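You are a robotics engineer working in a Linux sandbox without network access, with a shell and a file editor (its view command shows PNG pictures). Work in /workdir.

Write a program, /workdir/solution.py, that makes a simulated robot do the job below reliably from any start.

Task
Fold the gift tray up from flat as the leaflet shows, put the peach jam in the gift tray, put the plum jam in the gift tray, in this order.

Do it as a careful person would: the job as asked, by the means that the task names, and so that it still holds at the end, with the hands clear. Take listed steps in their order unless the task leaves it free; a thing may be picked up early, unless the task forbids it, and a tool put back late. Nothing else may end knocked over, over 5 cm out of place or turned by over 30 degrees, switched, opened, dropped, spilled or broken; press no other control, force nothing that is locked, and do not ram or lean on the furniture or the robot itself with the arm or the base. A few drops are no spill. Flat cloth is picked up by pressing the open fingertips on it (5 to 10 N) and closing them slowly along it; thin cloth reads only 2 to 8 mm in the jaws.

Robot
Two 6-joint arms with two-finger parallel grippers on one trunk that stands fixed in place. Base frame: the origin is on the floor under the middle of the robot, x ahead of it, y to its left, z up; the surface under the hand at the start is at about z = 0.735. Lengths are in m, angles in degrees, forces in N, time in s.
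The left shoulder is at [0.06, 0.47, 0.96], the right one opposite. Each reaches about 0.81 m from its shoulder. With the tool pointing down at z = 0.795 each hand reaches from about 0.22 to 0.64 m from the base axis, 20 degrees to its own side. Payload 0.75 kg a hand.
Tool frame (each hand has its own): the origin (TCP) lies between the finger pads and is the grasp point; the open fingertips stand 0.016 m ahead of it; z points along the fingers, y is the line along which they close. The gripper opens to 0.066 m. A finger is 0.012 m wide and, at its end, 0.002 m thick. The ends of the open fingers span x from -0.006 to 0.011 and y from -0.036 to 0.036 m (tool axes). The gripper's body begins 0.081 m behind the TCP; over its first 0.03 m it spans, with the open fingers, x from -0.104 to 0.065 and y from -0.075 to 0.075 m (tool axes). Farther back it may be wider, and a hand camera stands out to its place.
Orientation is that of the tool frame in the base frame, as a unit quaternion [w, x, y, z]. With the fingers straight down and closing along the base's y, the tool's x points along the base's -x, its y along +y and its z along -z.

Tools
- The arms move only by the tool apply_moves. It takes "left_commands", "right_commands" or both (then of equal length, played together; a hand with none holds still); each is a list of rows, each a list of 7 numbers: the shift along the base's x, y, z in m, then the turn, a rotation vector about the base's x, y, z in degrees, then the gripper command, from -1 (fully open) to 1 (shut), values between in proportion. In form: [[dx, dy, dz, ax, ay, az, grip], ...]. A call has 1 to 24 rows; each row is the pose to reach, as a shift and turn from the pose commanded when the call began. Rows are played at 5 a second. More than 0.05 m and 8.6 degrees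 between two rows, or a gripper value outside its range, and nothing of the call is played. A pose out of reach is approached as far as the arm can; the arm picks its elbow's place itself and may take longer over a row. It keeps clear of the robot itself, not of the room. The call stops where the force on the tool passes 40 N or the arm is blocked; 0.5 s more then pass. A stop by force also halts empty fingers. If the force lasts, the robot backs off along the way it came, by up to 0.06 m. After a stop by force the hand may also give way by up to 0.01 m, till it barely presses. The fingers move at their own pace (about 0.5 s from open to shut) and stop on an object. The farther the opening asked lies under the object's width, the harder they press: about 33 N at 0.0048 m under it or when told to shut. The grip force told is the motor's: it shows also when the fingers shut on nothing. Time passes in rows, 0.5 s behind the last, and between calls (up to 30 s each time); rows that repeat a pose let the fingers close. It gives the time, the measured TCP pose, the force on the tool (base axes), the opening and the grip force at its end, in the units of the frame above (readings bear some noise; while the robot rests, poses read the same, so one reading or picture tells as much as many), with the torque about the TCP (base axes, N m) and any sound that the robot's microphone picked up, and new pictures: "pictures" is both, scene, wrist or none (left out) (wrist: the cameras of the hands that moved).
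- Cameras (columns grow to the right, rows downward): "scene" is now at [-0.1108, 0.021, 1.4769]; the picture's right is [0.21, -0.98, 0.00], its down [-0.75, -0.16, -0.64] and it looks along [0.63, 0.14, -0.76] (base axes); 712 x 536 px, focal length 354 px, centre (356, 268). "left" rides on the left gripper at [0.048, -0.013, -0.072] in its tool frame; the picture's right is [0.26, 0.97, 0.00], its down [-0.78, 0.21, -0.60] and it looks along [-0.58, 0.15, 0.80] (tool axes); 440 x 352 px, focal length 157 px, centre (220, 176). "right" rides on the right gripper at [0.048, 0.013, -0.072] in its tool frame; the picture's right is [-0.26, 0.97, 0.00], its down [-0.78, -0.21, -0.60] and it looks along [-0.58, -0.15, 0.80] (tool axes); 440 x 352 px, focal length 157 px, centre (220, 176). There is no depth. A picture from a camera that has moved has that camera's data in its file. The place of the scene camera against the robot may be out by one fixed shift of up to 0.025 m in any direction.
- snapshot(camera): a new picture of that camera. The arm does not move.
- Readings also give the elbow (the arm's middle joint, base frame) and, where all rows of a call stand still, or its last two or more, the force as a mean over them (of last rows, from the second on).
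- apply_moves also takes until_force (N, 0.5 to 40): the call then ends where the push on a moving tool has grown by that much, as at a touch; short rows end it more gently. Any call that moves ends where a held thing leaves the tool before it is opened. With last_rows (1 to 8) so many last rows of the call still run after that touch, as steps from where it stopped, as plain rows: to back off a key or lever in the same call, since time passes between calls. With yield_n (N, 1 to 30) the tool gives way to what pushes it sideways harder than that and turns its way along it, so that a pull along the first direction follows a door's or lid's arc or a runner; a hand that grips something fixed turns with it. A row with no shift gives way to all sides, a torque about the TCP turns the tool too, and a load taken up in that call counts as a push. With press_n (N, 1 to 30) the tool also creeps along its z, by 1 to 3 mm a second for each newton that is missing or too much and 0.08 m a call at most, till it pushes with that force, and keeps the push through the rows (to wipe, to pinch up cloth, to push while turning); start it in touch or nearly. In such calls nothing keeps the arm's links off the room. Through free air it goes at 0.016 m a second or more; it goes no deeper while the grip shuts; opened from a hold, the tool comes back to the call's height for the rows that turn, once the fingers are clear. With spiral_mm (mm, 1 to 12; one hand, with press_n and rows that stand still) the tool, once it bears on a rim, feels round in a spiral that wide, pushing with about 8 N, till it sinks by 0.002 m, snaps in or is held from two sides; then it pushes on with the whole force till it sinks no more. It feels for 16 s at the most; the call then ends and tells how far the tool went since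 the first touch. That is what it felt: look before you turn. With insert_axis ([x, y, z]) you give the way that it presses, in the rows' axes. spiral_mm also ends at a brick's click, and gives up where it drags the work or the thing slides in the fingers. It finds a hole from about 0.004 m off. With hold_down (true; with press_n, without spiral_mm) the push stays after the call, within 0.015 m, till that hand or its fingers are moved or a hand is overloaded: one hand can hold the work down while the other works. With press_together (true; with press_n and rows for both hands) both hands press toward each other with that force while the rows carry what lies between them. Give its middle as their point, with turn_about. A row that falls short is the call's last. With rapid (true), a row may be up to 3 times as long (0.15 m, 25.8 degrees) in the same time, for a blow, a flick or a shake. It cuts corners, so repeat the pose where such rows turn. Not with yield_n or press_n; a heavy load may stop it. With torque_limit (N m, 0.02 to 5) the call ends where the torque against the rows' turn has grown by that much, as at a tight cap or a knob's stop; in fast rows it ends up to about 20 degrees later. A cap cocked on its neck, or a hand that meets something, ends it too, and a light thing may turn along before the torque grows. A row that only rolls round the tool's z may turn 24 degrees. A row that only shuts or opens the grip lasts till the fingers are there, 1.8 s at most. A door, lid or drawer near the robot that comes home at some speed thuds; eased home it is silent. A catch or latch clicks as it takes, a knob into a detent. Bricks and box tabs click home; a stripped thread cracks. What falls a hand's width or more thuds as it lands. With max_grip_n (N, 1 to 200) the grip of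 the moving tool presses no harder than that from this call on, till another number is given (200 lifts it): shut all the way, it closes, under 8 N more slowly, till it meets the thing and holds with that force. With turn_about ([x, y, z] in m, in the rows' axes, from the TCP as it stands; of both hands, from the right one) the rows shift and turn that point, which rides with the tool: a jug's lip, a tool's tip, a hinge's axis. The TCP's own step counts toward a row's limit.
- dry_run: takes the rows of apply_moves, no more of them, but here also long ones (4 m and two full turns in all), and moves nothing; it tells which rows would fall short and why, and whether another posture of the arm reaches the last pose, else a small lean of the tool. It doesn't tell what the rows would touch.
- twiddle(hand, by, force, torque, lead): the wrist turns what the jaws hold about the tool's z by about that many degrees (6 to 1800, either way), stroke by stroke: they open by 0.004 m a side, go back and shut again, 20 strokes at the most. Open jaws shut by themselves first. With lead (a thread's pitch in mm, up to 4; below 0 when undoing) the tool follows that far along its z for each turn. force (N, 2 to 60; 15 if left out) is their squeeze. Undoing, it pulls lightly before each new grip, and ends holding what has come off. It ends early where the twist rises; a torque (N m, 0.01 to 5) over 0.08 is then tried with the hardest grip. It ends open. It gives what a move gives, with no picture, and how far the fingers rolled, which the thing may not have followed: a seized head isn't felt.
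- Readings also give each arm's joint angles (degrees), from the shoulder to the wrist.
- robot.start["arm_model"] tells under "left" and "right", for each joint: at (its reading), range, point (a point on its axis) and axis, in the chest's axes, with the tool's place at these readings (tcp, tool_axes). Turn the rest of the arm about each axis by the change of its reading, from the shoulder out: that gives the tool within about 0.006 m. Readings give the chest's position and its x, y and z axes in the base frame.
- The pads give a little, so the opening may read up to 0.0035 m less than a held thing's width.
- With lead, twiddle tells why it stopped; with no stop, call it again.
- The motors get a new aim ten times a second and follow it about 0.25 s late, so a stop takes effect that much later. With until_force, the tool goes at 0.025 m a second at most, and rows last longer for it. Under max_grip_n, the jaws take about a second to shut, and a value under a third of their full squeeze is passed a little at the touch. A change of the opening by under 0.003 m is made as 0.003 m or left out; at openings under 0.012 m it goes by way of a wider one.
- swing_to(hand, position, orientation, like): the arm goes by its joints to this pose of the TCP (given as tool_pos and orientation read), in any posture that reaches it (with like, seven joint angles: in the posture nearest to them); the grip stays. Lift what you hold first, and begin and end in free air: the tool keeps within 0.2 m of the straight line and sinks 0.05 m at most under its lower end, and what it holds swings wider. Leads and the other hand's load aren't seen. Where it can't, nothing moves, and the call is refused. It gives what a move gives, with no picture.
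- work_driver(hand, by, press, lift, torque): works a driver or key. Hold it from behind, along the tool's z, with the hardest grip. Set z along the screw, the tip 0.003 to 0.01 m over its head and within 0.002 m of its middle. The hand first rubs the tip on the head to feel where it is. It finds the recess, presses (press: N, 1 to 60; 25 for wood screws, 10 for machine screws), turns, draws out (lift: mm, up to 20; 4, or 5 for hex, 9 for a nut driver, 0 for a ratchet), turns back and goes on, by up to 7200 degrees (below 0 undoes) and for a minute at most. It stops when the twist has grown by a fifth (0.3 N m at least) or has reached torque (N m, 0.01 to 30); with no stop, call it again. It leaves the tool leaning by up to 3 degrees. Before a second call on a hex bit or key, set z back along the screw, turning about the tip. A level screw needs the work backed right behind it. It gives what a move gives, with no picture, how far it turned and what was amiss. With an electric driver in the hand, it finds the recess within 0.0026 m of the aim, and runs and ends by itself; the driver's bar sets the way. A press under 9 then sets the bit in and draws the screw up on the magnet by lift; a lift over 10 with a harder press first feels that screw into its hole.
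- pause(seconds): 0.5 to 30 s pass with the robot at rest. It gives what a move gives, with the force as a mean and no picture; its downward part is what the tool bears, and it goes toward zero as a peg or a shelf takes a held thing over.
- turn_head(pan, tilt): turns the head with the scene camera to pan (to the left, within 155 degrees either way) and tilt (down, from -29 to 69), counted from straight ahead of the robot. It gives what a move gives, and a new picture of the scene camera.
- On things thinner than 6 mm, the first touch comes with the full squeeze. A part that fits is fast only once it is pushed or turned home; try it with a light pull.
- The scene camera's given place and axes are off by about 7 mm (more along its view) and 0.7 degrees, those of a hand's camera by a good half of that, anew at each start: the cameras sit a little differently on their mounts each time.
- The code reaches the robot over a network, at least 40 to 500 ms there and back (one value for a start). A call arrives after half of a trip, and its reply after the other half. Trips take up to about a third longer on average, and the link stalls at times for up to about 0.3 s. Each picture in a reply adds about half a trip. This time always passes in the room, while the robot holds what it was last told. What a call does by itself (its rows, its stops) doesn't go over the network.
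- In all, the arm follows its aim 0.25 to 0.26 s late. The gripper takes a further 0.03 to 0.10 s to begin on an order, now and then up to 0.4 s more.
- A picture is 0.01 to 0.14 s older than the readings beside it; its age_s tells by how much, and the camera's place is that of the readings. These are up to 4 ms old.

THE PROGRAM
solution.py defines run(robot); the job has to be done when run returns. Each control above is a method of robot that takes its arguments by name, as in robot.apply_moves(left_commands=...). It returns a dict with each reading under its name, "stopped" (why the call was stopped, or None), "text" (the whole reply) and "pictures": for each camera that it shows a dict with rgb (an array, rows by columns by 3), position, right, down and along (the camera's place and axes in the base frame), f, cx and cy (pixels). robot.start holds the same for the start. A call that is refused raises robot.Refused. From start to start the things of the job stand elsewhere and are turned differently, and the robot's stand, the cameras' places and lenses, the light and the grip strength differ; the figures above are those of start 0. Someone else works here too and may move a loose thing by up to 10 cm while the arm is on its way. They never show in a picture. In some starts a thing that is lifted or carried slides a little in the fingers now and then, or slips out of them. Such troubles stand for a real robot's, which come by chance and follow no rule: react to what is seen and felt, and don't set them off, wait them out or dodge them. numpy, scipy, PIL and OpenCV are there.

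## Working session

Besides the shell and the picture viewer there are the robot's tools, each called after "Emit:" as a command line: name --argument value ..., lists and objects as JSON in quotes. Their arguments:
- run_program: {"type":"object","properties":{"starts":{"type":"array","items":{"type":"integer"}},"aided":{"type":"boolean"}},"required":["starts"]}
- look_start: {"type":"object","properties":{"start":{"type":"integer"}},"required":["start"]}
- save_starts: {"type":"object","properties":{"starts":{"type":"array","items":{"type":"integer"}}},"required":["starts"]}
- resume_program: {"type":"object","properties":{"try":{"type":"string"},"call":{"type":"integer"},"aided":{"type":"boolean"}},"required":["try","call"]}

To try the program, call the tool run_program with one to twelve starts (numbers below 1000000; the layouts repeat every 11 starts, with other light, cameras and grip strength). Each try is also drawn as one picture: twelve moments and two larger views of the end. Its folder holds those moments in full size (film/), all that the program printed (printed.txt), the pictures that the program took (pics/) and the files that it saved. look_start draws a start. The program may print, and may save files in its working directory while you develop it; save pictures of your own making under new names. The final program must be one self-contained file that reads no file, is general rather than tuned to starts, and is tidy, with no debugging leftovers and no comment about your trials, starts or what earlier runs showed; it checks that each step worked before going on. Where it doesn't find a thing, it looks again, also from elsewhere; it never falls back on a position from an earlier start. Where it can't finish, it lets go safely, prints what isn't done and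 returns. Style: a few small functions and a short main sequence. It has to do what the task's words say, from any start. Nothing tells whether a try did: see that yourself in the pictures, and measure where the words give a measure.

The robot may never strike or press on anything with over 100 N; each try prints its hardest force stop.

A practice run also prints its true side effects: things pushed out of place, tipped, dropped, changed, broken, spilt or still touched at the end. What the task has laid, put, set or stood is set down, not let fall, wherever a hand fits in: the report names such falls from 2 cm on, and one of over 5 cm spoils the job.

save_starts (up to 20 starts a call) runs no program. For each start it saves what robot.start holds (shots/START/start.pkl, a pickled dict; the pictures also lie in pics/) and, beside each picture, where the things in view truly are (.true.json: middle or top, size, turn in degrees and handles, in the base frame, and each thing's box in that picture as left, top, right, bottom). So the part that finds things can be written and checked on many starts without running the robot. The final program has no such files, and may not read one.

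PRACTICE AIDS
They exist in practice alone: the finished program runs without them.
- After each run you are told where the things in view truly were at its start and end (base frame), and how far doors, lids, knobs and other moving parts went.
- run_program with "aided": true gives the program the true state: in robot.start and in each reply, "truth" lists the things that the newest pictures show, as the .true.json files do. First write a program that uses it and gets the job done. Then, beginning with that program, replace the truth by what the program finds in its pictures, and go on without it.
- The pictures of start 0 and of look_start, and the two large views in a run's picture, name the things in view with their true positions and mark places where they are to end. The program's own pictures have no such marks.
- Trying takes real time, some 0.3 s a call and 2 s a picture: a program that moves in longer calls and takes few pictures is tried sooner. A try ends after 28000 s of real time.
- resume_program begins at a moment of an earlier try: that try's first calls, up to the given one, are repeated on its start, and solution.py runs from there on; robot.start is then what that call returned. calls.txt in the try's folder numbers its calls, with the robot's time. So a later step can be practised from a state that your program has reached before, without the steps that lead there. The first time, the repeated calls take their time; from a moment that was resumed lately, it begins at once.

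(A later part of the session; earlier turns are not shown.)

```bash
cd /workdir/dev; cat lib.py
```

```text
import numpy as np, json, pickle, re
from scipy.spatial.transform import Rotation as Rot
from PIL import Image
np.set_printoptions(precision=4,suppress=True,linewidth=200)
TZ=0.735
def quat_R(q): return Rot.from_quat([q[1],q[2],q[3],q[0]]).as_matrix()
def R_quat(R):
    x,y,z,w=Rot.from_matrix(R).as_quat(); return [float(w),float(x),float(y),float(z)]
DOWN=np.array([[-1,0,0],[0,1,0],[0,0,-1.]])
def rot(ax,a): ax=np.array(ax,float); return Rot.from_rotvec(ax/np.linalg.norm(ax)*np.radians(a)).as_matrix()
def rz(a): return rot([0,0,1],a)
def ry(a): return rot([0,1,0],a)
def rx(a): return rot([1,0,0],a)
def V(*a): return np.array(a,float)
def hd(a): return V(np.cos(np.radians(a)),np.sin(np.radians(a)),0)
def ori(look,az=0,tilt=0):
    """look: heading of the camera's view (tool -x) before tilting; fingers lean towards heading az by tilt"""
    return rot(hd(az-90),tilt)@rz(look)@DOWN
def rv(R): return Rot.from_matrix(R).as_rotvec(degrees=True)
class Kin:
    def __init__(s,m,chest=(0,0,0.96)):
        k=[0,1,3,4,5,6]
        s.at=np.array(m['at'])[k]; s.rng=np.array(m['range'])[k]; s.pt=np.array(m['point'])[k]+chest; s.ax=np.array(m['axis'])[k]
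        s.tcp=np.array(m['tcp'])+chest; s.R=Rot.from_matrix(np.array(m['tool_axes']).T).as_matrix()
    def fk(s,q,jac=False):
        R=np.eye(3); t=np.zeros(3); A=[];P=[]
        for i in range(6):
            A.append(R@s.ax[i]); P.append(R@s.pt[i]+t)
            Ri=rot(s.ax[i],q[i]-s.at[i]); t=t+R@(s.pt[i]-Ri@s.pt[i]); R=R@Ri
        p=R@s.tcp+t
        if jac: return p,R@s.R,np.array([np.r_[np.cross(a,p-c),a] for a,c in zip(A,P)]).T
        return p,R@s.R
    def ik(s,p,R,q0=None):
        q=np.array(s.at if q0 is None else q0,float)
        for it in range(100):
            pp,RR,J=s.fk(q,True); e=np.r_[p-pp,np.radians(rv(R@RR.T))]
            if np.abs(e).max()<1e-5: break
            dq=np.degrees(np.linalg.solve(J.T@J+1e-5*np.eye(6),J.T@e)); dq*=min(1,15/np.abs(dq).max())
            q=np.clip(q+dq,s.rng[:,0],s.rng[:,1])
        return q,np.linalg.norm(e[:3])+0.2*np.linalg.norm(e[3:])
MODEL={'left': {'at': [14.47, 5.48, 0.0, 81.85, -0.06, 93.25, 14.42], 'range': [[-175.0, 175.0], [-104.0, 70.0], [0.0, 0.0], [2.0, 178.0], [-175.0, 175.0], [-105.0, 126.0], [-175.0, 175.0]], 'point': [[0.06, 0.47, -0.048], [0.06, 0.47, 0.0], [0.06, 0.47, 0.0], [0.1451, 0.448, 0.2929], [0.3386, 0.3981, 0.3023], [0.4353, 0.3732, 0.3069], [0.4343, 0.3735, 0.2022]], 'axis': [[0.0, 0.0, -1.0], [0.2498, 0.9683, 0.0], [0.0, 0.0, 0.0], [0.2498, 0.9683, 0.0], [-0.9672, 0.2496, -0.0466], [0.2498, 0.9683, 0.001], [0.0095, -0.0035, 0.9999]], 'slides': [False, False, False, False, False, False, False], 'tcp': [0.4335, 0.3739, 0.1072], 'tool_axes': [[-1.0, 0.0, 0.0087], [0.0, 1.0, 0.0035], [-0.0087, 0.0035, -1.0]]}, 'right': {'at': [55.4, 32.99, 0.0, 56.8, -0.03, 91.06, 55.24], 'range': [[-175.0, 175.0], [-104.0, 70.0], [0.0, 0.0], [2.0, 178.0], [-175.0, 175.0], [-105.0, 126.0], [-175.0, 175.0]],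 'point': [[0.06, -0.47, -0.0481], [0.06, -0.47, 0.0], [0.06, -0.47, 0.0], [0.1811, -0.2944, 0.2192], [0.2947, -0.1298, 0.2199], [0.3515, -0.0475, 0.2203], [0.3506, -0.0488, 0.1155]], 'axis': [[0.0, 0.0, 1.0], [-0.8232, 0.5678, 0.0], [0.0, 0.0, 0.0], [-0.8232, 0.5678, 0.0], [0.5678, 0.8232, 0.0036], [-0.8232, 0.5678, -0.0005], [-0.008, -0.0125, -0.9999]], 'slides': [False, False, False, False, False, False, False], 'tcp': [0.3499, -0.05, 0.0205], 'tool_axes': [[-1.0, -0.002, 0.0072], [-0.0021, 0.9999, -0.0125], [-0.0072, -0.0125, -0.9999]]}}
TIP=V(0.003,0,0.016)
GIVE=V(.12,.17,.17,1.0,.5,1.0)
JI=[0,1,3,4,5,6]
_LOG=[]
def log(*a):
    with open('dbg.txt','a') as f: print(*a,file=f)
def mm(p): return np.round(np.array(p)*1000,1)
class Arm:
    def __init__(s,W,name):
        s.W=W; s.n=name; r=W.last; s.K=Kin(W.model[name]); s.sg=1 if name=='left' else -1
        s.p,s.R=s.meas()
        w=r[name+'_gripper_width']; s.g=-1 if w>0.06 else (1 if w<0.005 else 1-w/0.033)
        s.tp,s.tR=s.tip(),s.pose()[1]
        s.F=np.zeros(3); s.q=s.joints(); s.s=np.zeros(6); s.bias=np.zeros((2,6))
    def meas(s):
        r=s.W.last; return V(*r[s.n+'_tool_pos']),quat_R(r[s.n+'_orientation'])
    def dq(s): return s.W.B.x[s.W.B.SL[s.n]]
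    def read_joints(s):
        p,R=s.meas(); return s.K.ik(p,R,np.array(s.W.last[s.n+'_joint angles'])[JI])[0]
    def joints(s): return s.read_joints()+s.dq()
    def pose(s): return s.K.fk(s.joints())
    def tip(s):
        p,R=s.pose(); return p+R@TIP
    def rebase(s,old):
        s.q=s.q+s.dq()-old; p,s.tR=s.K.fk(s.q); s.tp=p+s.tR@TIP
    def force(s): return V(*s.W.last[s.n+'_wrist_force'])
    def lag(s,q,st):
        lev=-s.K.fk(q,True)[2][2]
        up=V(-.16,.25,.05,-.2,-.3,-.2); dn=V(.16,-.5+6*lev[1],.95,.18,.22,.2)
        w=(st+1)/2
        return w*(up+s.bias[0])+(1-w)*(dn+s.bias[1])
    def rows(s,wps,step=0.02,astep=5,comp=True):
        out=[]; p,R,g,q,st,F=s.tp,s.tR,s.g,s.q,s.s,s.F
        for w in wps:
            p1=V(*w[0]); R1=R if len(w)<2 or w[1] is None else w[1]; g1=g if len(w)<3 or w[2] is None else w[2]; F1=V(0,0,0) if len(w)<4 else V(*w[3])
            v=rv(R1@R.T); n=int(max(1,np.ceil(np.linalg.norm(p1-p)/step-1e-6),np.ceil(np.linalg.norm(v)/astep-1e-6),np.ceil(np.linalg.norm(F1-F)/6)))
            for i in range(1,n+1):
                Ri=Rot.from_rotvec(v*i/n,degrees=True).as_matrix()@R; pi=p+(p1-p)*i/n
                q1,e=s.K.ik(pi-Ri@TIP,Ri,q)
                if e>1e-3: log('  UNREACHABLE',s.n,mm(pi),round(e,4),q1); raise RuntimeError('unreachable')
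                st=np.clip(st+(q1-q)/0.1,-1,1) if len(w)<5 else V(0,1,0,0,0,0); q=q1
                Fi=F+(F1-F)*i/n; give=GIVE*(s.K.fk(q,True)[2].T@np.r_[Fi,np.cross(Ri@TIP,Fi)])
                pc,Rc=s.K.fk(q-s.dq()-s.lag(q,st)+give)
                out.append((pc,Rc,g1,pi,Ri,q,st,Fi))
            p,R,g,F=p1,R1,g1,F1
        return out
    def rel(s,rows): return [[float(x) for x in (*(r[0]-s.p),*rv(r[1]@s.R.T),r[2])] for r in rows]
    def took(s,row,r,free):
        s.p,s.R,s.g,s.tp,s.tR,s.q,s.s,s.F=row
        if r['stopped'] or s.n+' hand out of reach' in r['text']:
            s.report(); raise RuntimeError('stopped')
        s.report()
        if free:
            e=s.joints()-s.q
            s.bias[0]+=V(.2,.4,.4,.15,.15,.15)*np.clip(e,-.6,.6)*(s.s>0.99); s.bias[1]+=V(.2,.4,.4,.15,.15,.15)*np.clip(e,-.6,.6)*(s.s<-0.99)
        return True
    def path(s,wps,step=0.02,astep=5,pictures=None,free=False,**k):
        rows=s.rows(wps,step,astep)
        while rows:
            ch,rows=rows[:24],rows[24:]
            kk=dict(k)
            if pictures and not rows: kk['pictures']=pictures
            r=s.W.call('apply_moves',**{s.n+'_commands':s.rel(ch)},**kk)
            if r['stopped'] and 'left the tool' in r['text']:
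                n=int(re.search(r'stopped in row (\d+)',r['text'])[1]); rows=ch[n-1:]+rows; s.p,s.R=ch[n-1][:2]; s.report(); continue
            if not s.took(ch[-1],r,free): break
        return r
    def go(s,p,R=None,g=None,F=(0,0,0),**k): return s.path([(p,R,s.g if g is None else g,F)],**k)
    def solve(s,tip,R):
        wr=tip-R[:,2]*.2; az=np.degrees(np.arctan2(wr[1]-s.sg*.47,wr[0]-.06)); look=np.degrees(np.arctan2(-R[1,0],-R[0,0]))
        return s.K.ik(tip-R@TIP,R,[-s.sg*az,40,80,0,60,wrap(-s.sg*(az-look))])
    def way(s,p,R,g=None):
        q,e=s.solve(p,R); n=int(np.abs(q-s.q).max()/30)+1
        return [(s.tp+(p-s.tp)*t,s.K.fk(s.q+(q-s.q)*t)[1],g) for t in np.arange(1,n)/n]+[(p,R,g)]
    def travel(s,p,R,g=None,**k): return s.path(s.way(p,R,g),step=.03,astep=7.5,**k)
    def relax(s):
        s.s=np.zeros(6); return s.go(s.tp,F=s.F)
    def by(s,d,R=None,g=None,**k): return s.go(s.tp+d,R,g,**k)
    def report(s):
        p,R=s.pose(); r=s.W.last
        extra=[l[:200] for l in r['text'].split('\n') if not l.startswith(('left_','right_','clock','chest','head pan','left joints','right joints','stops so far'))]
        Y=rz(s.W.B.x[2]).T
        log(f"#{s.W.n} {s.n[0]} aim {np.round(local(s.W,s.tp)).astype(int)} d {mm(Y@(s.tip()-s.tp))} F {np.round(Y@s.force()).astype(int)} w {r[s.n+'_gripper_width']*1000:.1f} g {r[s.n+'_gripper_force']}", s.W.brief(r), *extra)
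    def swing(s,p,R,**k):
        s.tp,s.tR=V(*p),R; p=V(*p)-R@TIP
        s.W.call('swing_to',hand=s.n,position=[float(x) for x in p],orientation=R_quat(R),**k); s.p,s.R=p,R; s.q=s.joints(); s.tp,s.tR=s.tip(),s.pose()[1]; s.s=np.zeros(6); s.report()
class World:
    def __init__(s,robot,n=0):
        s.shown={}; s.quiet=False; s.robot=robot; s.last=robot.start; s.n=n; s.truth={t['name']:t for t in robot.start.get('truth') or []}; s.log=[]
        s.model=robot.start.get('arm_model') or MODEL
        s.B=Belief(); s.L=Arm(s,'left'); s.R=Arm(s,'right')
    def call(s,name,**k):
        s.dump(); r=getattr(s.robot,name)(**k)
        s.n+=1
        if 'left_tool_pos' in r: s.last=r
        if r.get('pictures'):
            for t in r.get('truth') or []: s.truth[t['name']]=t
            s.log.append(dict(r,n=s.n,last={k:v for k,v in s.last.items() if k not in('pictures','truth')}))
            for c,p in r['pictures'].items(): Image.fromarray(p['rgb']).save(f'p{s.n:03d}_{c}.png')
            s.save()
        return r
    def snap(s,cam):
        r=s.call('snapshot',camera=cam); s.show(r); return r
    def show(s,r=None): log('   TRUTH',s.brief(r or s.last))
    def brief(s,r):
        T={t['name']:t for t in r.get('truth') or []}
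        g=T.get('gift tray',{})
        if 'centre' not in g: return ''
        return '| %s %g%s '%(np.round(np.array(g['centre'][:2])*1000).astype(int),g['yaw'],' tilt%g'%g['tilt'] if g['tilt'] else '')+' '.join(''.join(w[0] for w in n.split()[2:])+':%.4g'%t['now'] for n,t in sorted(T.items()) if abs(t.get('now',0))>1.15 and not(n in s.shown and abs(s.shown[n]-t['now'])<1 and s.quiet))
    def tray(s):
        T=s.truth; a=V(*T['gift tray']['centre']); return a,T['gift tray']['yaw']
    def dump(s):
        pickle.dump((s.n,s.model,s.B.__dict__,[{k:v for k,v in A.__dict__.items() if k not in('W','K')} for A in(s.L,s.R)]),open(f'state{s.n:03d}.pkl','wb'))
    def load(s,f):
        s.n,s.model,b,a=pickle.load(open(f,'rb')); s.B.__dict__.update(b)
        for A,d in zip((s.L,s.R),a): A.__dict__.update(d); A.K=Kin(s.model[A.n])
    def save(s): pickle.dump(s.log,open('log.pkl','wb'))

def frame(W):
    c,yaw=W.tray(); c[2]=TZ
    return c,yaw
def TF(c,yaw):
    u,v,z=hd(yaw),hd(yaw+90),V(0,0,1)
    return lambda a,b,h:V(c[0],c[1],TZ)+(a*u+b*v+h*z)/1000
def wrap(a,m=360): return (a+m/2)%m-m/2

def grip(w): return float(np.clip(1-w/33,-1,1))
def truth_init(W):
    c,yaw=frame(W); B=W.B; B.x[:3]=c[0],c[1],B.x[2]+wrap(yaw-B.x[2],180); B.loosen(slice(0,3),V(.002,.002,1))

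def both(W,wl,wr,step=.018,**k):
    rows=[[],[]]; keep=[dict(A.__dict__) for A in(W.L,W.R)]
    for a,b in zip(wl,wr):
        n=max(len(A.rows([w],step)) for A,w in((W.L,a),(W.R,b)))
        for i,(A,w) in enumerate(((W.L,a),(W.R,b))):
            R1=A.tR if len(w)<2 or w[1] is None else w[1]; v=rv(R1@A.tR.T); F1=V(*w[3]) if len(w)>3 else V(0,0,0)
            rr=A.rows([(A.tp+(w[0]-A.tp)*t,Rot.from_rotvec(v*t,degrees=True).as_matrix()@A.tR,w[2] if len(w)>2 else None,A.F+(F1-A.F)*t) for t in np.arange(1,n+1)/n],1,90)
            rows[i]+=rr; _,_,A.g,A.tp,A.tR,A.q,A.s,A.F=rr[-1]
    for A,d in zip((W.L,W.R),keep): A.__dict__.update(d)
    for i in range(0,len(rows[0]),24):
        a,b=rows[0][i:i+24],rows[1][i:i+24]
        r=W.call('apply_moves',left_commands=W.L.rel(a),right_commands=W.R.rel(b),**k); W.L.took(a[-1],r,False); W.R.took(b[-1],r,False)
    return r
```

```bash
cd /workdir/dev; cat vis.py
```

```text
import cv2
from scipy import ndimage
CARD=0.003
def sym(half): return [(u,v) for u,v in half]+[(u,-v) for u,v in half[::-1]]
# panel outlines in mm: first number runs away from the crease, second along it
FLOOR=np.array([(93.2,56.5),(-93.2,56.5),(-93.2,-56.5),(93.2,-56.5)])
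WALL=np.array(sym([(0,90),(53.5,90)]))
EAR=np.array([(0,3),(47,4),(52,7),(52,36),(27,50),(0,51.5)])
OUTER=np.array(sym([(0,58.5),(53.2,58.5)]))
TOP=np.array(sym([(0,54.3),(6.7,54.3)]))
INNER=np.array(sym([(0,54.2),(51,51.6)]))
SLOT=np.array([(84.3,18),(84.3,42),(88.9,42),(88.9,18)])
# state: x, y, yaw, walls (v+, v-), ears (u+v+, u+v-, u-v+, u-v-), outer, top, inner of u+, then of u-
def turn(a,b,deg):
    c,s=np.cos(np.radians(deg)),np.sin(np.radians(deg)); return c*a+s*b,c*b-s*a
def panels(st):
    """each panel: origin, axis away from the crease, axis along it, inner normal, outline"""
    u,v,z=hd(st[2]),hd(st[2]+90),V(0,0,1); c=V(st[0],st[1],TZ+CARD/2); out=[(c,u,v,z,FLOOR)]
    for j,sv in enumerate((1,-1)):
        o=c+sv*v*0.0565; a,n=turn(sv*v,z,st[3+j]); out.append((o,a,u,n,WALL))
        for i,su in enumerate((1,-1)):
            e,m=turn(su*u,n,st[5+2*i+j]); out.append((o+su*u*0.09,e,a,m,EAR))
    for i,su in enumerate((1,-1)):
        o,a,n=c+su*u*0.0932,su*u,z
        for k,shape in enumerate((OUTER,TOP,INNER)):
            a,n=turn(a,n,st[9+3*i+k]); out.append((o,a,v,n,shape)); o=o+a*shape[:,0].max()/1000
    return out
def project(pic,P):
    d=P-pic['position']; z=np.maximum(d@pic['along'],0.01)
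    return np.stack([pic['cx']-0.5+pic['f']*(d@pic['right'])/z,pic['cy']-0.5+pic['f']*(d@pic['down'])/z],-1)
def moved(pic,c,about=None):
    """the picture with its camera shifted by c[:3] and turned by c[3:] (degrees) about a point"""
    R=Rot.from_rotvec(c[3:],degrees=True).as_matrix(); o=pic['position'] if about is None else about
    return dict(pic,position=o+c[:3]+R@(pic['position']-o),**{k:R@pic[k] for k in('right','down','along')})
def redness(rgb):
    im=cv2.GaussianBlur(rgb.astype('f4'),(0,0),0.6)
    r,g,b=im[...,0],im[...,1],im[...,2]
    return r-1.9*g+0.45*b, (r-g)/(r+g+8), r
def sample(im,p): return ndimage.map_coordinates(im,[p[...,1],p[...,0]],order=1,mode='nearest')
def samples(step=4.0):
    S=[]
    for k,(o,a,b,n,shape) in enumerate(panels(np.zeros(15))):
        loops=[(shape,1)]+([(SLOT*[su,sv],-1) for su in(1,-1) for sv in(1,-1)] if k==0 else [])
        for poly,sg in loops:
            mid=poly.mean(0)
            for p,q in zip(poly,np.roll(poly,-1,0)):
                L=np.linalg.norm(q-p); t=(q-p)/L; nrm=V(t[1],-t[0]); nrm*=np.sign(nrm@(p-mid))*sg
                if sg<0 and L<6: continue
                for s in np.arange(2.5,L-2,step): S.append((k,*(p+t*s),*t,*nrm,sg))
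    return np.array(S)
EDGE=samples()
def frames(st): return np.array([p[:4] for p in panels(st)])
def place(F,S,xy,side):
    f=F[S[:,0].astype(int)]
    return f[:,0]+(xy[:,:1]*f[:,1]+xy[:,1:]*f[:,2])/1000+side[:,None]*f[:,3]*CARD/2
def silhouette(pic,st,grow=0):
    m=np.zeros(pic['rgb'].shape[:2],'u1')
    for o,a,b,n,shape in panels(st):
        P=o+(shape[:,:1]*a+shape[:,1:]*b)/1000+n*CARD/2*np.sign((pic['position']-o)@n)
        if ((P-pic['position'])@pic['along']).min()>0.012: cv2.fillConvexPoly(m,np.round(project(pic,P)*16).astype('i4'),1,shift=4)
    return m
def covered(pic,st,P,skip):
    """whether the rays to P meet a panel other than skip; also whether they do so in front of P"""
    d=P-pic['position']; any_=np.zeros(len(P),bool); front=any_.copy()
    for k,(o,a,b,n,shape) in enumerate(panels(st)):
        o=o+n*CARD/2*np.sign((pic['position']-o)@n)
        t=((o-pic['position'])@n)/(d@n+1e-12); h=pic['position']+t[:,None]*d-o
        xy=np.stack([h@a,h@b],-1)*1000; e=np.roll(shape,-1,0)-shape
        cr=(e[:,0]*(xy[:,1:]-shape[:,1])-e[:,1]*(xy[:,:1]-shape[:,0]))/np.linalg.norm(e,axis=1)
        hit=((cr>-0.3).all(1)|(cr<0.3).all(1))&(t>0)&(skip!=k)
        any_|=hit; front|=hit&(t<0.99)
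    return any_,front
def matches(pic,st,reach):
    """outline points of the model and where the card's edge is seen along their normals"""
    if 'red' not in pic: pic['red']=redness(pic['rgb'])
    lin,ratio,bright=pic['red']; H,Wd=lin.shape
    F=frames(st); S=EDGE; f=F[S[:,0].astype(int)]
    side=np.sign(((pic['position']-f[:,0])*f[:,3]).sum(1))
    P=place(F,S,S[:,1:3],side); p=project(pic,P)
    t=project(pic,place(F,S,S[:,1:3]+S[:,3:5],side))-p; out=project(pic,place(F,S,S[:,1:3]+S[:,5:7],side))-p
    n=np.stack([t[:,1],-t[:,0]],-1)/(np.linalg.norm(t,axis=1,keepdims=True)+1e-9); w=(n*out).sum(1); n*=np.sign(w)[:,None]; w=np.abs(w)
    ok=(p[:,0]>3)&(p[:,0]<Wd-4)&(p[:,1]>3)&(p[:,1]<H-4)&((P-pic['position'])@pic['along']>0.02)&(w>0.08)
    slot=S[:,7]<0
    ok&=np.where(slot,(w>0.55)&(reach<4),True)
    for gap in (1.0,3.0,6.0):
        ok&=~covered(pic,st,place(F,S,S[:,1:3]+S[:,5:7]*gap,side),S[:,0])[0]
    S,side,p,n=S[ok],side[ok],p[ok],n[ok]
    r=np.arange(-reach-2.5,reach+2.51,0.5); line=p[:,None]+r[:,None]*n[:,None]
    L,Q,B=sample(lin,line),sample(ratio,line),sample(bright,line)
    card=(Q>0.36)&(B>45); other=(Q<0.3)&(B>55)
    m=len(r)-10; idx=np.arange(m)+5
    good=card[:,idx-3]&card[:,idx-5]&~card[:,idx+3]&(other[:,idx+3]|other[:,idx+5]|(S[:,7:8]<0))
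    slope=L[:,idx-1]-L[:,idx+1]; score=np.where(good,slope/(1+(r[idx]/reach)**2),0)
    j=score.argmax(1); i=np.arange(len(j)); found=score[i,j]>8
    win=(j+5)[:,None]+np.arange(-3,4); g=np.maximum(L[i[:,None],win-1]-L[i[:,None],win+1],0)**2
    off=(g*r[win]).sum(1)/(g.sum(1)+1e-9)
    return S[found],side[found],(p+off[:,None]*n)[found],n[found],len(S)
def fit(pics,st0,st_sd,cam0,cam_sd,reaches=(14,10,6,4,3,2.5),about=None):
    """Gauss-Newton fit of the tray's state and of each camera's correction, with priors"""
    x0=np.r_[st0,np.ravel(cam0)].astype(float); sd=np.r_[st_sd,np.ravel(cam_sd)].astype(float); free=np.flatnonzero(sd>0); x=x0.copy()
    eps=np.r_[1e-4,1e-4,[.05]*13,([1e-4]*3+[.05]*3)*len(pics)]
    about=about or [None]*len(pics)
    for p in pics:
        if 'red' not in p: p['red']=redness(p['rgb'])
    cam=lambda x,i:moved(pics[i],x[15+6*i:21+6*i],about[i])
    for reach in reaches:
        M=[matches(cam(x,i),x[:15],reach) for i in range(len(pics))]
        def res(x):
            F=frames(x[:15])
            return np.concatenate([((project(cam(x,i),place(F,S,S[:,1:3],side))-q)*n).sum(1) for i,(S,side,q,n,_) in enumerate(M)])
        r=res(x); J=np.array([(res(x+eps*(np.arange(len(x))==k))-r)/eps[k] for k in free]).T.reshape(len(r),len(free))
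        dx=np.zeros(len(free))
        for scale in (reach/1.5,reach/2.5,reach/4,reach/4):
            w=1/(1+((r+J@dx)/scale)**2)/max(reach/2,1.5)**2
            A=(J.T*w)@J+np.diag(sd[free]**-2); dx=-np.linalg.solve(A,(J.T*w)@r+(x-x0)[free]/sd[free]**2)
        x[free]+=dx; r=res(x)
    err=np.zeros(len(x)); err[free]=np.sqrt(np.diag(np.linalg.inv(A)))
    return dict(st=x[:15],cam=x[15:].reshape(-1,6),sd=err,good=int((np.abs(r)<1).sum()),of=sum(m[4] for m in M),rms=float(np.sqrt(np.mean(np.minimum(r**2,1)))) if len(r) else 1.0,pics=[cam(x,i) for i in range(len(pics))],M=M,r=r)
def overlay(pic,st,M=None,s=2):
    im=cv2.resize(pic['rgb'],None,fx=s,fy=s,interpolation=cv2.INTER_CUBIC)
    for o,a,b,n,shape in panels(st):
        P=o+(shape[:,:1]*a+shape[:,1:]*b)/1000+n*CARD/2*np.sign((pic['position']-o)@n)
        if ((P-pic['position'])@pic['along']).min()>0.012: cv2.polylines(im,[np.round(((project(pic,P)+.5)*s-.5)*16).astype('i4')],True,(0,255,255),1,cv2.LINE_AA,4)
    if M is not None:
        for q in M[2]: cv2.circle(im,tuple(np.round((q+.5)*s-.5).astype(int).tolist()),1,(0,255,0),-1)
    return im
FINGER=np.array([(0.0109,0.0403,0.001),(0.008,0.033,0.016),(-0.002,0.033,0.016),(-0.0048,0.033,0.001)])
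def nominal_cam(pic,side):
    s=1 if side=='left' else -1
    return dict(pic,position=V(0.0483,-s*0.0129,-0.072),right=V(s*0.256,0.9667,0),down=V(-0.7757,s*0.2053,-0.5968),along=V(-0.5768,s*0.153,0.8024))
def finger_lines(cam,fing=None):
    fing=FINGER if fing is None else fing
    P,N=[],[]
    for s in(1,-1):
        c=project(cam,fing*[1,s,1]); mid=c.mean(0)
        for a,b in zip(c,c[1:]):
            n=V(b[1]-a[1],a[0]-b[0]); n*=np.sign(n@(a-mid))/np.linalg.norm(n)
            for t in np.linspace(0.2,0.8,7): P.append(a+t*(b-a)); N.append(n)
    return np.array(P),np.array(N)
def find_mount(pic,side,full=False):
    from scipy.optimize import least_squares
    cam0=nominal_cam(pic,side); val=cv2.GaussianBlur(pic['rgb'].max(2).astype('f4'),(0,0),0.7); soft=np.minimum(cv2.GaussianBlur(val,(0,0),1.0),110)
    best=(-1e9,None); g=np.arange(-16,16.1,1.5); shifts=np.stack(np.meshgrid(g,g),-1).reshape(-1,2)/1000
    P0=np.concatenate([FINGER*[1,s,1] for s in(1,-1)]); depth=((P0-cam0['position'])@cam0['along']).mean()
    for d in np.arange(-0.018,0.0181,0.003):
        cam=moved(cam0,np.r_[d*cam0['along'],0,0,0]); p,n=finger_lines(cam)
        q=p[None]-(shifts*cam['f']/(depth-d))[:,None]
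        sc=(sample(soft,q+2.5*n)-2*sample(soft,q-2.5*n)).mean(1); k=sc.argmax()
        if sc[k]>best[0]: best=(sc[k],np.r_[d*cam0['along']+shifts[k,0]*cam0['right']+shifts[k,1]*cam0['down'],0,0,0])
    c=best[1]
    for reach in(4,3,2):
        p,n=finger_lines(moved(cam0,c)); r=np.arange(-reach-1,reach+1.01,0.5)
        g=np.maximum(np.gradient(sample(val,p[:,None]+r[:,None]*n[:,None]),axis=1),0)
        g=np.where(g>0.5*g.max(1,keepdims=True),g,0)**2; q=p+n*((g*r).sum(1)/(g.sum(1)+1e-9))[:,None]
        s=least_squares(lambda c:np.r_[((finger_lines(moved(cam0,c))[0]-q)*n).sum(1),c[:3]/0.005,c[3:]/0.4],c,loss='soft_l1',f_scale=0.7,x_scale=[.001]*3+[.5]*3); c=s.x
    fitness=float((np.abs(s.fun[:-6])<0.8).mean())
    return (c,fitness,q,n) if full else (c,fitness)

class Belief:
    """tray state (15), joint offsets of the left and right arm (6 each), scene camera correction (6)"""
    SL={'left':slice(15,21),'right':slice(21,27),'scene':slice(27,33)}
    def __init__(s):
        s.x=np.zeros(33); s.P=np.diag(np.r_[.1,.1,30,np.full(12,.2),[.5,.6,.6,2.5,2.5,3.5]*2,[.012]*3,[.7]*3]**2); s.mount={}
    def loosen(s,idx,sd,mean=None):
        idx=np.r_[idx]; s.P[idx,idx]+=np.broadcast_to(sd,len(idx))**2.
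        if mean is not None: s.x[idx]=mean
    def camera(s,v,x):
        c=x[s.SL[v['name']]]
        if v['name']=='scene': return moved(v,c)
        c=v['J']@c; return moved(v,np.r_[np.radians(c[:3]),c[3:]],v['tcp'])
    def update(s,views,reaches=(14,10,6,4,3,2.5),start=None,keep=True):
        x0=s.x.copy(); x=x0.copy() if start is None else start.copy(); I0=np.linalg.inv(s.P)
        eps=np.r_[1e-4,1e-4,[.05]*13,[.02]*12,[1e-4]*3,[.02]*3]
        free=np.unique(np.r_[(slice(0,15),*(s.SL[v['name']] for v in views))])
        for v in views:
            if 'red' not in v: v['red']=redness(v['rgb'])
        for reach in reaches:
            rs=[max(2.5,reach*(0.4 if v['name']=='scene' else 1)) for v in views]
            M=[matches(s.camera(v,x),x[:15],q) for v,q in zip(views,rs)]
            sc=np.concatenate([np.full(len(m[0]),q) for m,q in zip(M,rs)])
            def res(x):
                F=frames(x[:15])
                return np.concatenate([((project(s.camera(v,x),place(F,S,S[:,1:3],side))-q)*n).sum(1) for v,(S,side,q,n,_) in zip(views,M)])
            r=res(x); J=np.zeros((len(r),33))
            for k in free: J[:,k]=(res(x+eps*(np.arange(33)==k))-r)/eps[k]
            dx=np.zeros(33)
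            for f in (1.5,2.5,4,4):
                w=1/(1+((r+J@dx)*f/sc)**2)/np.maximum(sc/2,1.5)**2
                A=(J.T*w)@J+I0; dx=-np.linalg.solve(A,(J.T*w)@r+I0@(x-x0))
            x=x+dx; r=res(x)
        out=dict(x=x,P=np.linalg.inv(A),good=int((np.abs(r)<1).sum()),of=sum(m[4] for m in M),M=M)
        if keep: s.x,s.P=out['x'],out['P']
        return out
def view(W,r,name):
    v=dict(r['pictures'][name],name=name)
    if name=='scene': return v
    A=W.L if name=='left' else W.R; p,R=A.meas()
    if name not in W.B.mount:
        W.B.mount[name],ft=find_mount(v,name); log('   mount',name,mm(W.B.mount[name][:3]),W.B.mount[name][3:],ft)
    m=W.B.mount[name]; v=moved(v,np.r_[R@m[:3],R@m[3:]])
    v['tcp']=p; v['J']=A.K.fk(A.read_joints(),True)[2]
    return v
def look(W,*names,r=None,**k):
    views=[view(W,r if r and n in r['pictures'] else W.call('snapshot',camera=n),n) for n in names]
    B=W.B; old={A.n:A.dq() .copy() for A in(W.L,W.R)}
    for n in names:
        if n!='scene': B.loosen(B.SL[n],V(.1,.1,.1,.4,.4,.4))
    f=B.update(views,**k)
    for v,M in zip(views,f['M']): Image.fromarray(overlay(B.camera(v,B.x),B.x[:15],M)).save(f"o{W.n:03d}_{v['name']}.png")
    for A in(W.L,W.R): A.rebase(old[A.n])
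    sd=np.sqrt(np.diag(B.P))
    log('   LOOK',names,f['good'],f['of'],mm(B.x[:2]),round(B.x[2],1),' '.join('%s:%.0f~%.0f'%(n,a,b) for n,a,b in zip('w+ w- e++ e+- e-+ e-- o+ t+ i+ o- t- i-'.split(),B.x[3:15],sd[3:15]) if abs(a)>2 or b>2),*[np.round(B.x[B.SL[n]],1) for n in names if n!='scene'])
    W.show(W.log[-1])
    for n in names:
        if n!='scene': log('      tip in tray',n,local(W,(W.L if n=='left' else W.R).tip()))
    return f
def local(W,p):
    x=W.B.x; return mm(rz(x[2]).T@(p-V(x[0],x[1],TZ)))
def T(W,a,b,h): x=W.B.x; return TF(x[:2],x[2])(a,b,h)
```

```bash
cd /workdir/dev; cat prim.py; cat prim2.py
```

```text
NAMES=['back wall','front wall','right back ear','right front ear','left back ear','left front ear','right outer wall','right wall top','right inner wall','left outer wall','left wall top','left inner wall']
FLIP=[1,0,5,4,3,2,9,10,11,6,7,8]
def true_state(W):
    c,yaw=frame(W); a=np.array([W.truth.get('gift tray '+n,{}).get('now',0) for n in NAMES])
    if abs(wrap(yaw-W.B.x[2]))>90: a=a[FLIP]; yaw+=180
    return np.r_[c[:2],W.B.x[2]+wrap(yaw-W.B.x[2]),a]
def peek(W,*cams):
    """dev: pictures, truth as prior, then the fit"""
    rs=[W.call('snapshot',camera=c) for c in cams]; r=dict(pictures={c:q['pictures'][c] for c,q in zip(cams,rs)})
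    W.B.x[:15]=true_state(W); W.B.loosen(slice(0,15),np.r_[.002,.002,1,[1]*12])
    return look(W,*cams,r=r)
def side(W,az):
    """mm coordinates (outward, along, up) of the tray's side that faces az degrees from its long axis"""
    return TF(W.B.x[:2],W.B.x[2]+az),W.B.x[2]+az

def cs(a): return np.cos(np.radians(a)),np.sin(np.radians(a))
def lean(W,pitch): return rot(hd(W.B.x[2]+90),pitch)
def hold(W,u,v,N=18):
    L=W.L; tip=T(W,u,v,5.5); az=np.degrees(np.arctan2(tip[1]-.47,tip[0]-.06)); o=ori(az+140,az,25)
    if L.F[2]<0: L.path([(L.tp,None,1),(L.tp+V(0,0,.015),None,1)])
    L.path([(tip+V(0,0,.015),o,1)],free=True); L.go(tip,o,F=(0,0,-N))
def lift(W,az,o,hinge,L,s=0,top=55,G=6):
    R=W.R; P,az=side(W,az); e=hd(az); y=o[:,1]*np.sign(o[:,1]@e)
    f=lambda r,h:(P(r,s,h+5*abs(o[2,0]))-y*.033,o)
    R.go(*f(hinge+L+5,20),g=-1,free=True)
    R.go(*f(hinge+L+5,2),F=(0,0,-5))
    R.go(*f(hinge+L+5,2),g=1,F=(0,0,-5),max_grip_n=G); W.snap('right')
    wp=[(*f(hinge+5+L*cs(t)[0],2+L*cs(t)[1]),1,-4*e) for t in np.linspace(3,top,22)]
    R.path(wp,step=0.01); W.snap('right')
    R.path([(R.tp+V(0,0,.01)+e*.005,None,-1),(R.tp+V(0,0,.035)+e*.02,None,-1)],max_grip_n=200)
def push(W,az,o,hinge,L,s,t0,t1,w=20):
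    R=W.R; P,az=side(W,az); e=hd(az); g=grip(w); y=o[:,1]*np.sign(o[:,1]@e)
    f=lambda r,h:(P(r,s,h)-y*w/2000,o,g)
    c,n=cs(t0); r0=hinge+L*c+10; h0=max(L*n-16,6)
    R.path([f(r0,75),f(r0,h0)],free=True)
    wp=[]
    for t in np.arange(t0,t1+.1,(t1-t0)/16):
        c,n=cs(t)
        if t<82: wp.append(f(hinge+L*c+1.5*n-2,np.clip(L*n-14,h0,36)))
        else: wp.append(f(hinge+(34.5*c+1.5)/n,36))
    R.path(wp); W.snap('right')
    R.path([f(hinge+12,36),f(hinge+12,75)])

def wall_ori(W,sv,tilt=-8): yaw=W.B.x[2]; return lean(W,14+6*sv)@ori(yaw,yaw+90*sv,tilt)
def tru(W):
    W.truth.update({t['name']:t for t in W.last.get('truth') or []}); return true_state(W)
def follow(W):
    s=tru(W); W.B.x[:15]=s; W.B.x[:3]+=W.B.off
def calib(W,*cams):
    peek(W,*cams); W.B.off=W.B.x[:3]-tru(W)[:3]
def azim(A,p): return np.degrees(np.arctan2(p[1]-A.sg*.47,p[0]-.06))
def pin_ori(A,p,tilt=None):
    az=azim(A,p); d=np.hypot(p[1]-A.sg*.47,p[0]-.06)
    return ori(az,az,np.clip((d-.47)*200,0,35) if tilt is None else tilt)
def other(W,A): return W.R if A is W.L else W.L
def resync(W):
    for A in(W.L,W.R):
        p,R=A.tip(),A.pose()[1]; A.swing(p,R)
def shove(W,x1,slack=9):
    x0=W.B.x[:3].copy(); L,R=W.L,W.R; sg=1 if x1[2]>x0[2] else -1; mid=(x0+x1)/2; x2=x1+V(0,0,5*sg)
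    k=np.sign(TF(mid[:2],mid[2])(142,-sg*54,0)[1]-mid[1])
    def at(x,h,gap,F=0):
        ps=[TF(x[:2],x[2])(j*(142+gap),-j*sg*(54+gap),h) for j in (k,-k)]
        return [(p,pin_ori(A,p),1,(0,0,-F)) for A,p in zip((L,R),ps)]
    both(W,*zip(at(x0,90,16),at(x0,20,16),at(x0,2,16)))
    n=int(max(abs(x1[2]-x0[2])/2,np.linalg.norm(x1[:2]-x0[:2])/.006))+2
    both(W,*zip(*[at(x,2,slack) for x in np.linspace(x0,x2,n)[1:]]),press_n=2)
    both(W,*zip(at(x2,15,14),at(x2,90,16))); resync(W)
    W.B.x[:3]=x1
class Station:
    """the side of the tray that faces arm A: r runs outward, s forward (mm); headings are given as for the left arm"""
    def __init__(s,W,A):
        x=W.B.x; s.sg=A.sg; s.c=V(x[0],x[1],TZ); s.yaw=wrap(x[2],90); s.e=hd(s.yaw+90*s.sg); s.f=hd(s.yaw)
        q=int(round(wrap(s.yaw+90*s.sg-x[2])/90))%4; s.side=q
    def P(s,r,a,h): return s.c+(r*s.e+a*s.f+V(0,0,h))/1000
    def ori(s,look,az,tilt): return ori(s.yaw+s.sg*look,s.yaw+s.sg*az,tilt)
    def finger(s,r,a,h,al,w,k=1):
        """the hand leans outward by al with its jaws w open; the tip of the outer (k=1) or inner (k=-1) finger is at r,a,h"""
        c,n=cs(al); return s.P(r-k*c*w/2,a,h+k*n*w/2),s.ori(0,90,-al)
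def holder(W,A,r,a,look=-70,tilt=22,N=27,az=90):
    S=Station(W,A); H=other(W,A); o=S.ori(look,az,tilt); tip=S.P(r,a,4.5)
    if H.F[2]<0: H.path([(H.tp,None,1,V(0,0,0),'soft'),(H.tp+V(0,0,.015),None,1),(tip+V(0,0,.012),o,1)])
    else: H.path([(tip+V(0,0,.085),o,1),(tip+V(0,0,.015),o,1)],free=True)
    H.path([(tip,o,1)]+[(tip,o,1,V(0,0,-f),'soft') for f in(0,N,N)])
def unhold(W,H): H.path([(H.tp,None,None,V(0,0,0),'soft'),(H.tp+V(0,0,.085),None,None)])
def width(W,A): return W.last[A.n+'_gripper_width']*1000
def lift(W,A,hinge,Ln,a=0,al=12,G=10,top=55,w=60,G2=None,F2=None):
    S=Station(W,A); h0=2*cs(al)[1]; r0=hinge+Ln+6; Fin=1.5*G
    A.path([(*S.finger(r0,a,max(35,A.tp[2]*1000-TZ*1000-20),al,w),grip(w)),(*S.finger(r0,a,25,al,w),grip(w))],free=True,max_grip_n=200)
    A.go(*S.finger(r0,a,10,al,w),free=True)
    A.path([S.finger(r0,a,h0,al,w),(*S.finger(r0,a,h0,al,w),grip(w),V(0,0,-6),'soft')],step=.008)
    A.path([(A.tp,None,1,A.F,'soft')],max_grip_n=4); w=width(W,A)
    A.path([(*S.finger(hinge+Ln,a,h0,al,w),1,V(0,0,-6)-Fin*S.e,'soft')]*2,max_grip_n=G)
    if G2: G,Fin=G2,F2; A.path([(A.tp,None,1,V(0,0,-5)-Fin*S.e,'soft')]*4,max_grip_n=G)
    at=lambda t:(*S.finger(hinge+Ln*cs(t)[0],a,h0+Ln*cs(t)[1],al,w),1,-Fin*S.e)
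    for ts in (np.linspace(3,22,10),np.linspace(22,26,10),np.linspace(26,32,10),np.linspace(32,top,10),[top]*12) if not G2 else np.linspace(.7,top,40).reshape(4,-1):
        A.path([at(t) for t in ts])
        if width(W,A)<2: break
    ok=width(W,A)>2
    A.path([(A.tp+S.e*.004,None,-1),(A.tp+S.e*.02,None,-1),(A.tp+S.e*.04+V(0,0,.01),None,-1)],max_grip_n=200)
    return ok
def trim(A,n=2,gain=.9):
    aim=A.tp.copy()
    for k in range(n): A.path([(A.tp+gain*(aim-A.tip()),None,None,A.F)]*6); log('      trim',mm(A.tip()-aim))
def overfold(W,A,t0,t1=143,a=25,al=38,r=42,hinge=56.5,Ln=53.5,dwell=6):
    S=Station(W,A); f=lambda r,h:(*S.finger(r,a,h,al,0),1)
    def at(t): c,n=cs(t); return f(hinge+r*c+4*n,1.5+r*n-4*c)
    c,n=cs(t0); h0=max(4,min(Ln*n-16,r*n))
    A.path([f(hinge+Ln*c+22,Ln*n+32),f(hinge+Ln*c+22,Ln*n+12),f(hinge+Ln*c+14,h0)],free=True)
    A.path([at(t) for t in np.linspace(t0+15,t1,int((t1-t0)/6)+1)],step=.012)
    W.call('pause',seconds=dwell); A.report()
    A.path([at(t) for t in np.linspace(t1,70,8)]+[f(hinge+45,50),f(hinge+45,80)],step=.012)
def carry(W,A,c1,turn,side,look):
    """side: heading from the tray's middle to the wall that is gripped"""
    x=W.B.x; c0=V(x[0],x[1],TZ); side=x[2]+90+wrap(side-x[2]-90,180)*0+180*round(wrap(side-x[2]-90)/180); look=side+90*round(wrap(look-side)/90)
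    def at(t,h,g): return (c0+(V(*c1,TZ)-c0)*t**3+V(.02*np.sin(np.pi*t),0,0)+hd(side+turn*t)*.058+V(0,0,h/1000),ori(look+turn*t),g)
    A.path([at(0,85,grip(36)),at(0,25,grip(36))],free=True); A.path([at(0,25,1)],max_grip_n=25)
    A.path([at(0,40,1)]+[at(t,40,1) for t in np.linspace(0,1,int(abs(turn)/7)+2)]+[at(1,25,1)],astep=8)
    A.path([at(1,25,grip(30))],max_grip_n=200); A.path([at(1,90,grip(30))]); x[:3]=*c1,x[2]+turn
def prop(W,A,r=-10,N=20,tilt=22):
    S=Station(W,A); H=other(W,A); o=S.ori(-90,90,tilt); tip=S.P(r,0,4.5)
    H.path([(tip+V(0,0,.085),o,grip(40)),(tip+V(0,0,.015),o,grip(40))],free=True)
    H.path([(tip+V(0,0,.008),o,-1)]*3+[(tip,o,-1)]+[(tip,o,-1,V(0,0,-f),'soft') for f in(0,N,N)])
def ear(W,A,s,t1=140,al=20,rho=40,h=25,dwell=4):
    S=Station(W,A)
    def at(t,off=7,h=h):
        c,n=cs(t); return (*S.finger(90+rho*c+off*n,s*(56.5-rho*n+off*c),h,al,0),1)
    A.path([at(0,42,75),at(0,42,30)],free=True)
    for ts in np.linspace(0,t1,16).reshape(-1,8): A.path([at(t) for t in ts])
    W.call('pause',seconds=dwell); A.report()
    A.path([at(t) for t in np.linspace(t1,75,5)]+[at(65),at(65,7,75)])
def wall(W,A):
    holder(W,A,-15,-15)
    for k in range(4):
        follow(W); S=Station(W,A); i=3 if S.side==1 else 4
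        if W.B.x[i]>20: break
        lift(W,A,56.5,53.5,-15,**(dict(al=12,G=10) if W.B.x[i]<3 else dict(al=20,G=8)))
    else: raise RuntimeError('wall')
    overfold(W,A,W.B.x[i]); unhold(W,other(W,A)); follow(W)
def flap_tip(W,S):
    o=W.B.x[9:12] if S.side==0 else W.B.x[12:15]; t=np.cumsum(o)
    return 93.2+np.dot([53.2,6.7,51],cs(t)[0]),1.5+np.dot([53.2,6.7,51],cs(t)[1])
def stand(W,A,dwell=4,back=True):
    S=Station(W,A); f=lambda r,h,al=30,w=0:(*S.finger(r,0,h,al,w,-1),grip(w))
    r,h=flap_tip(W,S); t0=W.B.x[9 if S.side==0 else 12]
    def at(t,rho=44): c,n=cs(t); return f(93+rho*c+4*n,1.5+rho*n-4*c)
    if t0<15: raise RuntimeError('flap low')
    r=max(r+10,93+53*cs(t0)[0]+16)
    A.path([f(r+15,h+15),f(r,44*cs(t0)[1]-6)],free=True)
    A.path([at(t) for t in np.linspace(t0-3,93,9)])
    if dwell: W.call('pause',seconds=dwell); A.report()
    if back: A.path([at(75),at(55),f(150,45),f(160,110)])
def roll(W,A,split=1):
    S=Station(W,A); f=lambda r,h,al,w,N=0:(*S.finger(r,0,h,al,w,-1),grip(w),V(0,0,-N)); r,h=flap_tip(W,S)
    A.path([f(max(r,135)+14,h+15,35,60),f(max(r,135)+14,80,35,60)],free=True)
    wp=[f(112,82,35,60),f(88,82,35,60),f(68,77,35,60),f(55,66,34,58,2),f(49,53,30,56,4),f(50,41,24,51,5),f(56,30,17,43,5),f(65,21,10,33,4),f(76,16,4,21,3)]
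    for i in range(0,len(wp),split): A.path(wp[i:i+split],step=.012)
    W.dump()
    for G in(8,16,200): A.path([(*S.finger(89.5,0,15,2,0),1)]*3,max_grip_n=G)
    W.snap('right'); W.dump()
    A.path([(A.tp,None,1),(A.tp,None,grip(40))],max_grip_n=200); A.by(V(0,0,.065))
def leave(W,A,g=None):
    S=Station(W,A); A.path([(S.P(200,0,110),None,g)])
def unprop(W,H): H.path([(H.tp,None,grip(30),H.F,'soft')]*3+[(H.tp,None,None,V(0,0,0),'soft'),(H.tp+V(0,0,.085),None,None)])
def press_ears(W,A,N=18,tilt=8):
    S=Station(W,A); H=other(W,A); o=S.ori(-90,90,tilt); e=W.B.x[7:9] if S.side==0 else W.B.x[5:7]; r=-90-37*cs(e.mean())[0]
    H.path([(S.P(r,0,90),o,grip(60)),(S.P(r,0,62),o,grip(60))],free=True); W.snap(H.n)
    H.path([(S.P(r,0,53),o),(S.P(r,0,53),o,None,V(0,0,-N*.6),'soft')])
    H.path([(S.P(r+d,0,h),o,grip(w),V(0,0,-N),'soft') for w,h,d in((52,50,0),(44,47.5,2),(37,45.5,5),(30,43.5,9),(30,43.5,13),(30,43.5,13))])
    W.snap(H.n)
def scoop(W,A):
    S=Station(W,A); f=lambda r,h,al=28,w=66:(*S.finger(r,0,h,al,w),grip(w)); r,h=flap_tip(W,S)
    A.path([f(r+14,h+25),f(r+12,max(4,h-12))],free=True); A.path([f(r-4,max(4,h-12))]); wp=[]
    for t in np.arange(8,73,8):
        rho=np.interp(t,[0,30,90],[105,92,75]); c,n=cs(t)
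        if rho*n>h-12: wp.append(f(93+rho*c,rho*n,np.interp(t,[30,90],[28,20])))
    A.path(wp[:-4],step=.014); A.path(wp[-4:],step=.014); W.call('pause',seconds=1.5); A.report()
    A.path([f(135,55,20),f(140,26,20)]); A.path([f(122,34,20),f(108,41,20),f(96,44,20)],step=.01); W.call('pause',seconds=3); A.report()
    A.path([f(99,60,20),f(96,82,24)]); A.path([f(86,82,26,58)],step=.005); A.path([f(74,78,28,52)],step=.005); W.call('pause',seconds=1.5); A.report()
    A.path([f(100,85,24,60),f(145,90,20),f(160,125,20)])
def raise_flap(W,A,r=-5,tilt=20,a=-12,up=30,keep=False):
    S=Station(W,A); H=other(W,A); o=S.ori(-90,90,tilt); P=lambda v,h:S.P(r,v,h)
    f=lambda r,h,al=32,w=66:(*S.finger(r,a,h,al,w),grip(w))
    H.path([(P(-64,90),o,grip(40)),(P(-62,25),o,grip(40))],free=True); H.path([(P(-57,25),o,1)],max_grip_n=25)
    H.path([(P(-56,25+up),o,1)])
    A.path([f(222,30),f(220,4)],free=True); W.snap(A.n); A.path([f(197,4),f(195,10)])
    H.path([(P(-57,25),o,1),(P(-57,25),o,1,V(0,0,-14),'soft')])
    wp=[]
    for t in np.arange(8,93,7):
        rho=np.interp(t,[0,30,90],[102,94,86]); c,n=cs(t); wp.append(f(94+rho*c,rho*n,np.interp(t,[30,90],[32,24])))
    for i in range(0,len(wp),3): A.path(wp[i:i+3],step=.014)
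    W.call('pause',seconds=2); A.report()
    A.path([f(80,85,26,58)],step=.005); A.path([f(66,79,28,52)],step=.005); W.call('pause',seconds=2); A.report()
    A.path([f(100,85,24,60),f(145,90,20),f(165,128,20)])
    if not keep: H.path([(H.tp,None,1,V(0,0,0),'soft'),(H.tp,None,grip(40))],max_grip_n=200); H.path([(P(-62,90),o)])
def clamp(W,A,v,lean,r=-30,tilt=20,N=14):
    S=Station(W,A); H=other(W,A); o=S.ori(-90,90,tilt); P=lambda v,h:S.P(r,v,h); k=np.sign(v)
    H.path([(P(v+k*lean*.5,90),o,grip(40)),(P(v+k*lean*.4,25),o,grip(40))],free=True); H.path([(P(v,25),o,1)],max_grip_n=25)
    H.path([(P(v,25),o,1,V(0,0,-N),'soft')]*2)
def roll2(W,A):
    S=Station(W,A); f=lambda r,h,al,w,N=0:(*S.finger(r,0,h,al,w,-1),grip(w),V(0,0,-N)); r,h=flap_tip(W,S)
    A.path([f(max(r,135)+14,h+15,35,60),f(max(r,135)+14,80,35,60)],free=True)
    A.path([f(112,82,35,60),f(88,82,35,60),f(68,77,35,60),f(58,68,34,52,2)],step=.012)
    for w in [f(64,60,32,42,4),f(68,54,30,36,8),f(68,49,28,35,10),f(66,43,26,37,8),f(63,36,22,38,6),f(63,29,17,36,5),f(67,21,10,31,4),f(72,17,6,25,2),f(77,16,4,20,1),f(81,15,3,15,0)]: A.path([w],step=.012)
    W.dump()
    for G in(8,200): A.path([(*S.finger(89.5,0,15,2,0),1)]*3,max_grip_n=G)
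    W.snap(A.n); W.dump()
    A.path([(A.tp,None,1),(A.tp,None,grip(40))],max_grip_n=200); A.by(V(0,0,.065))
```

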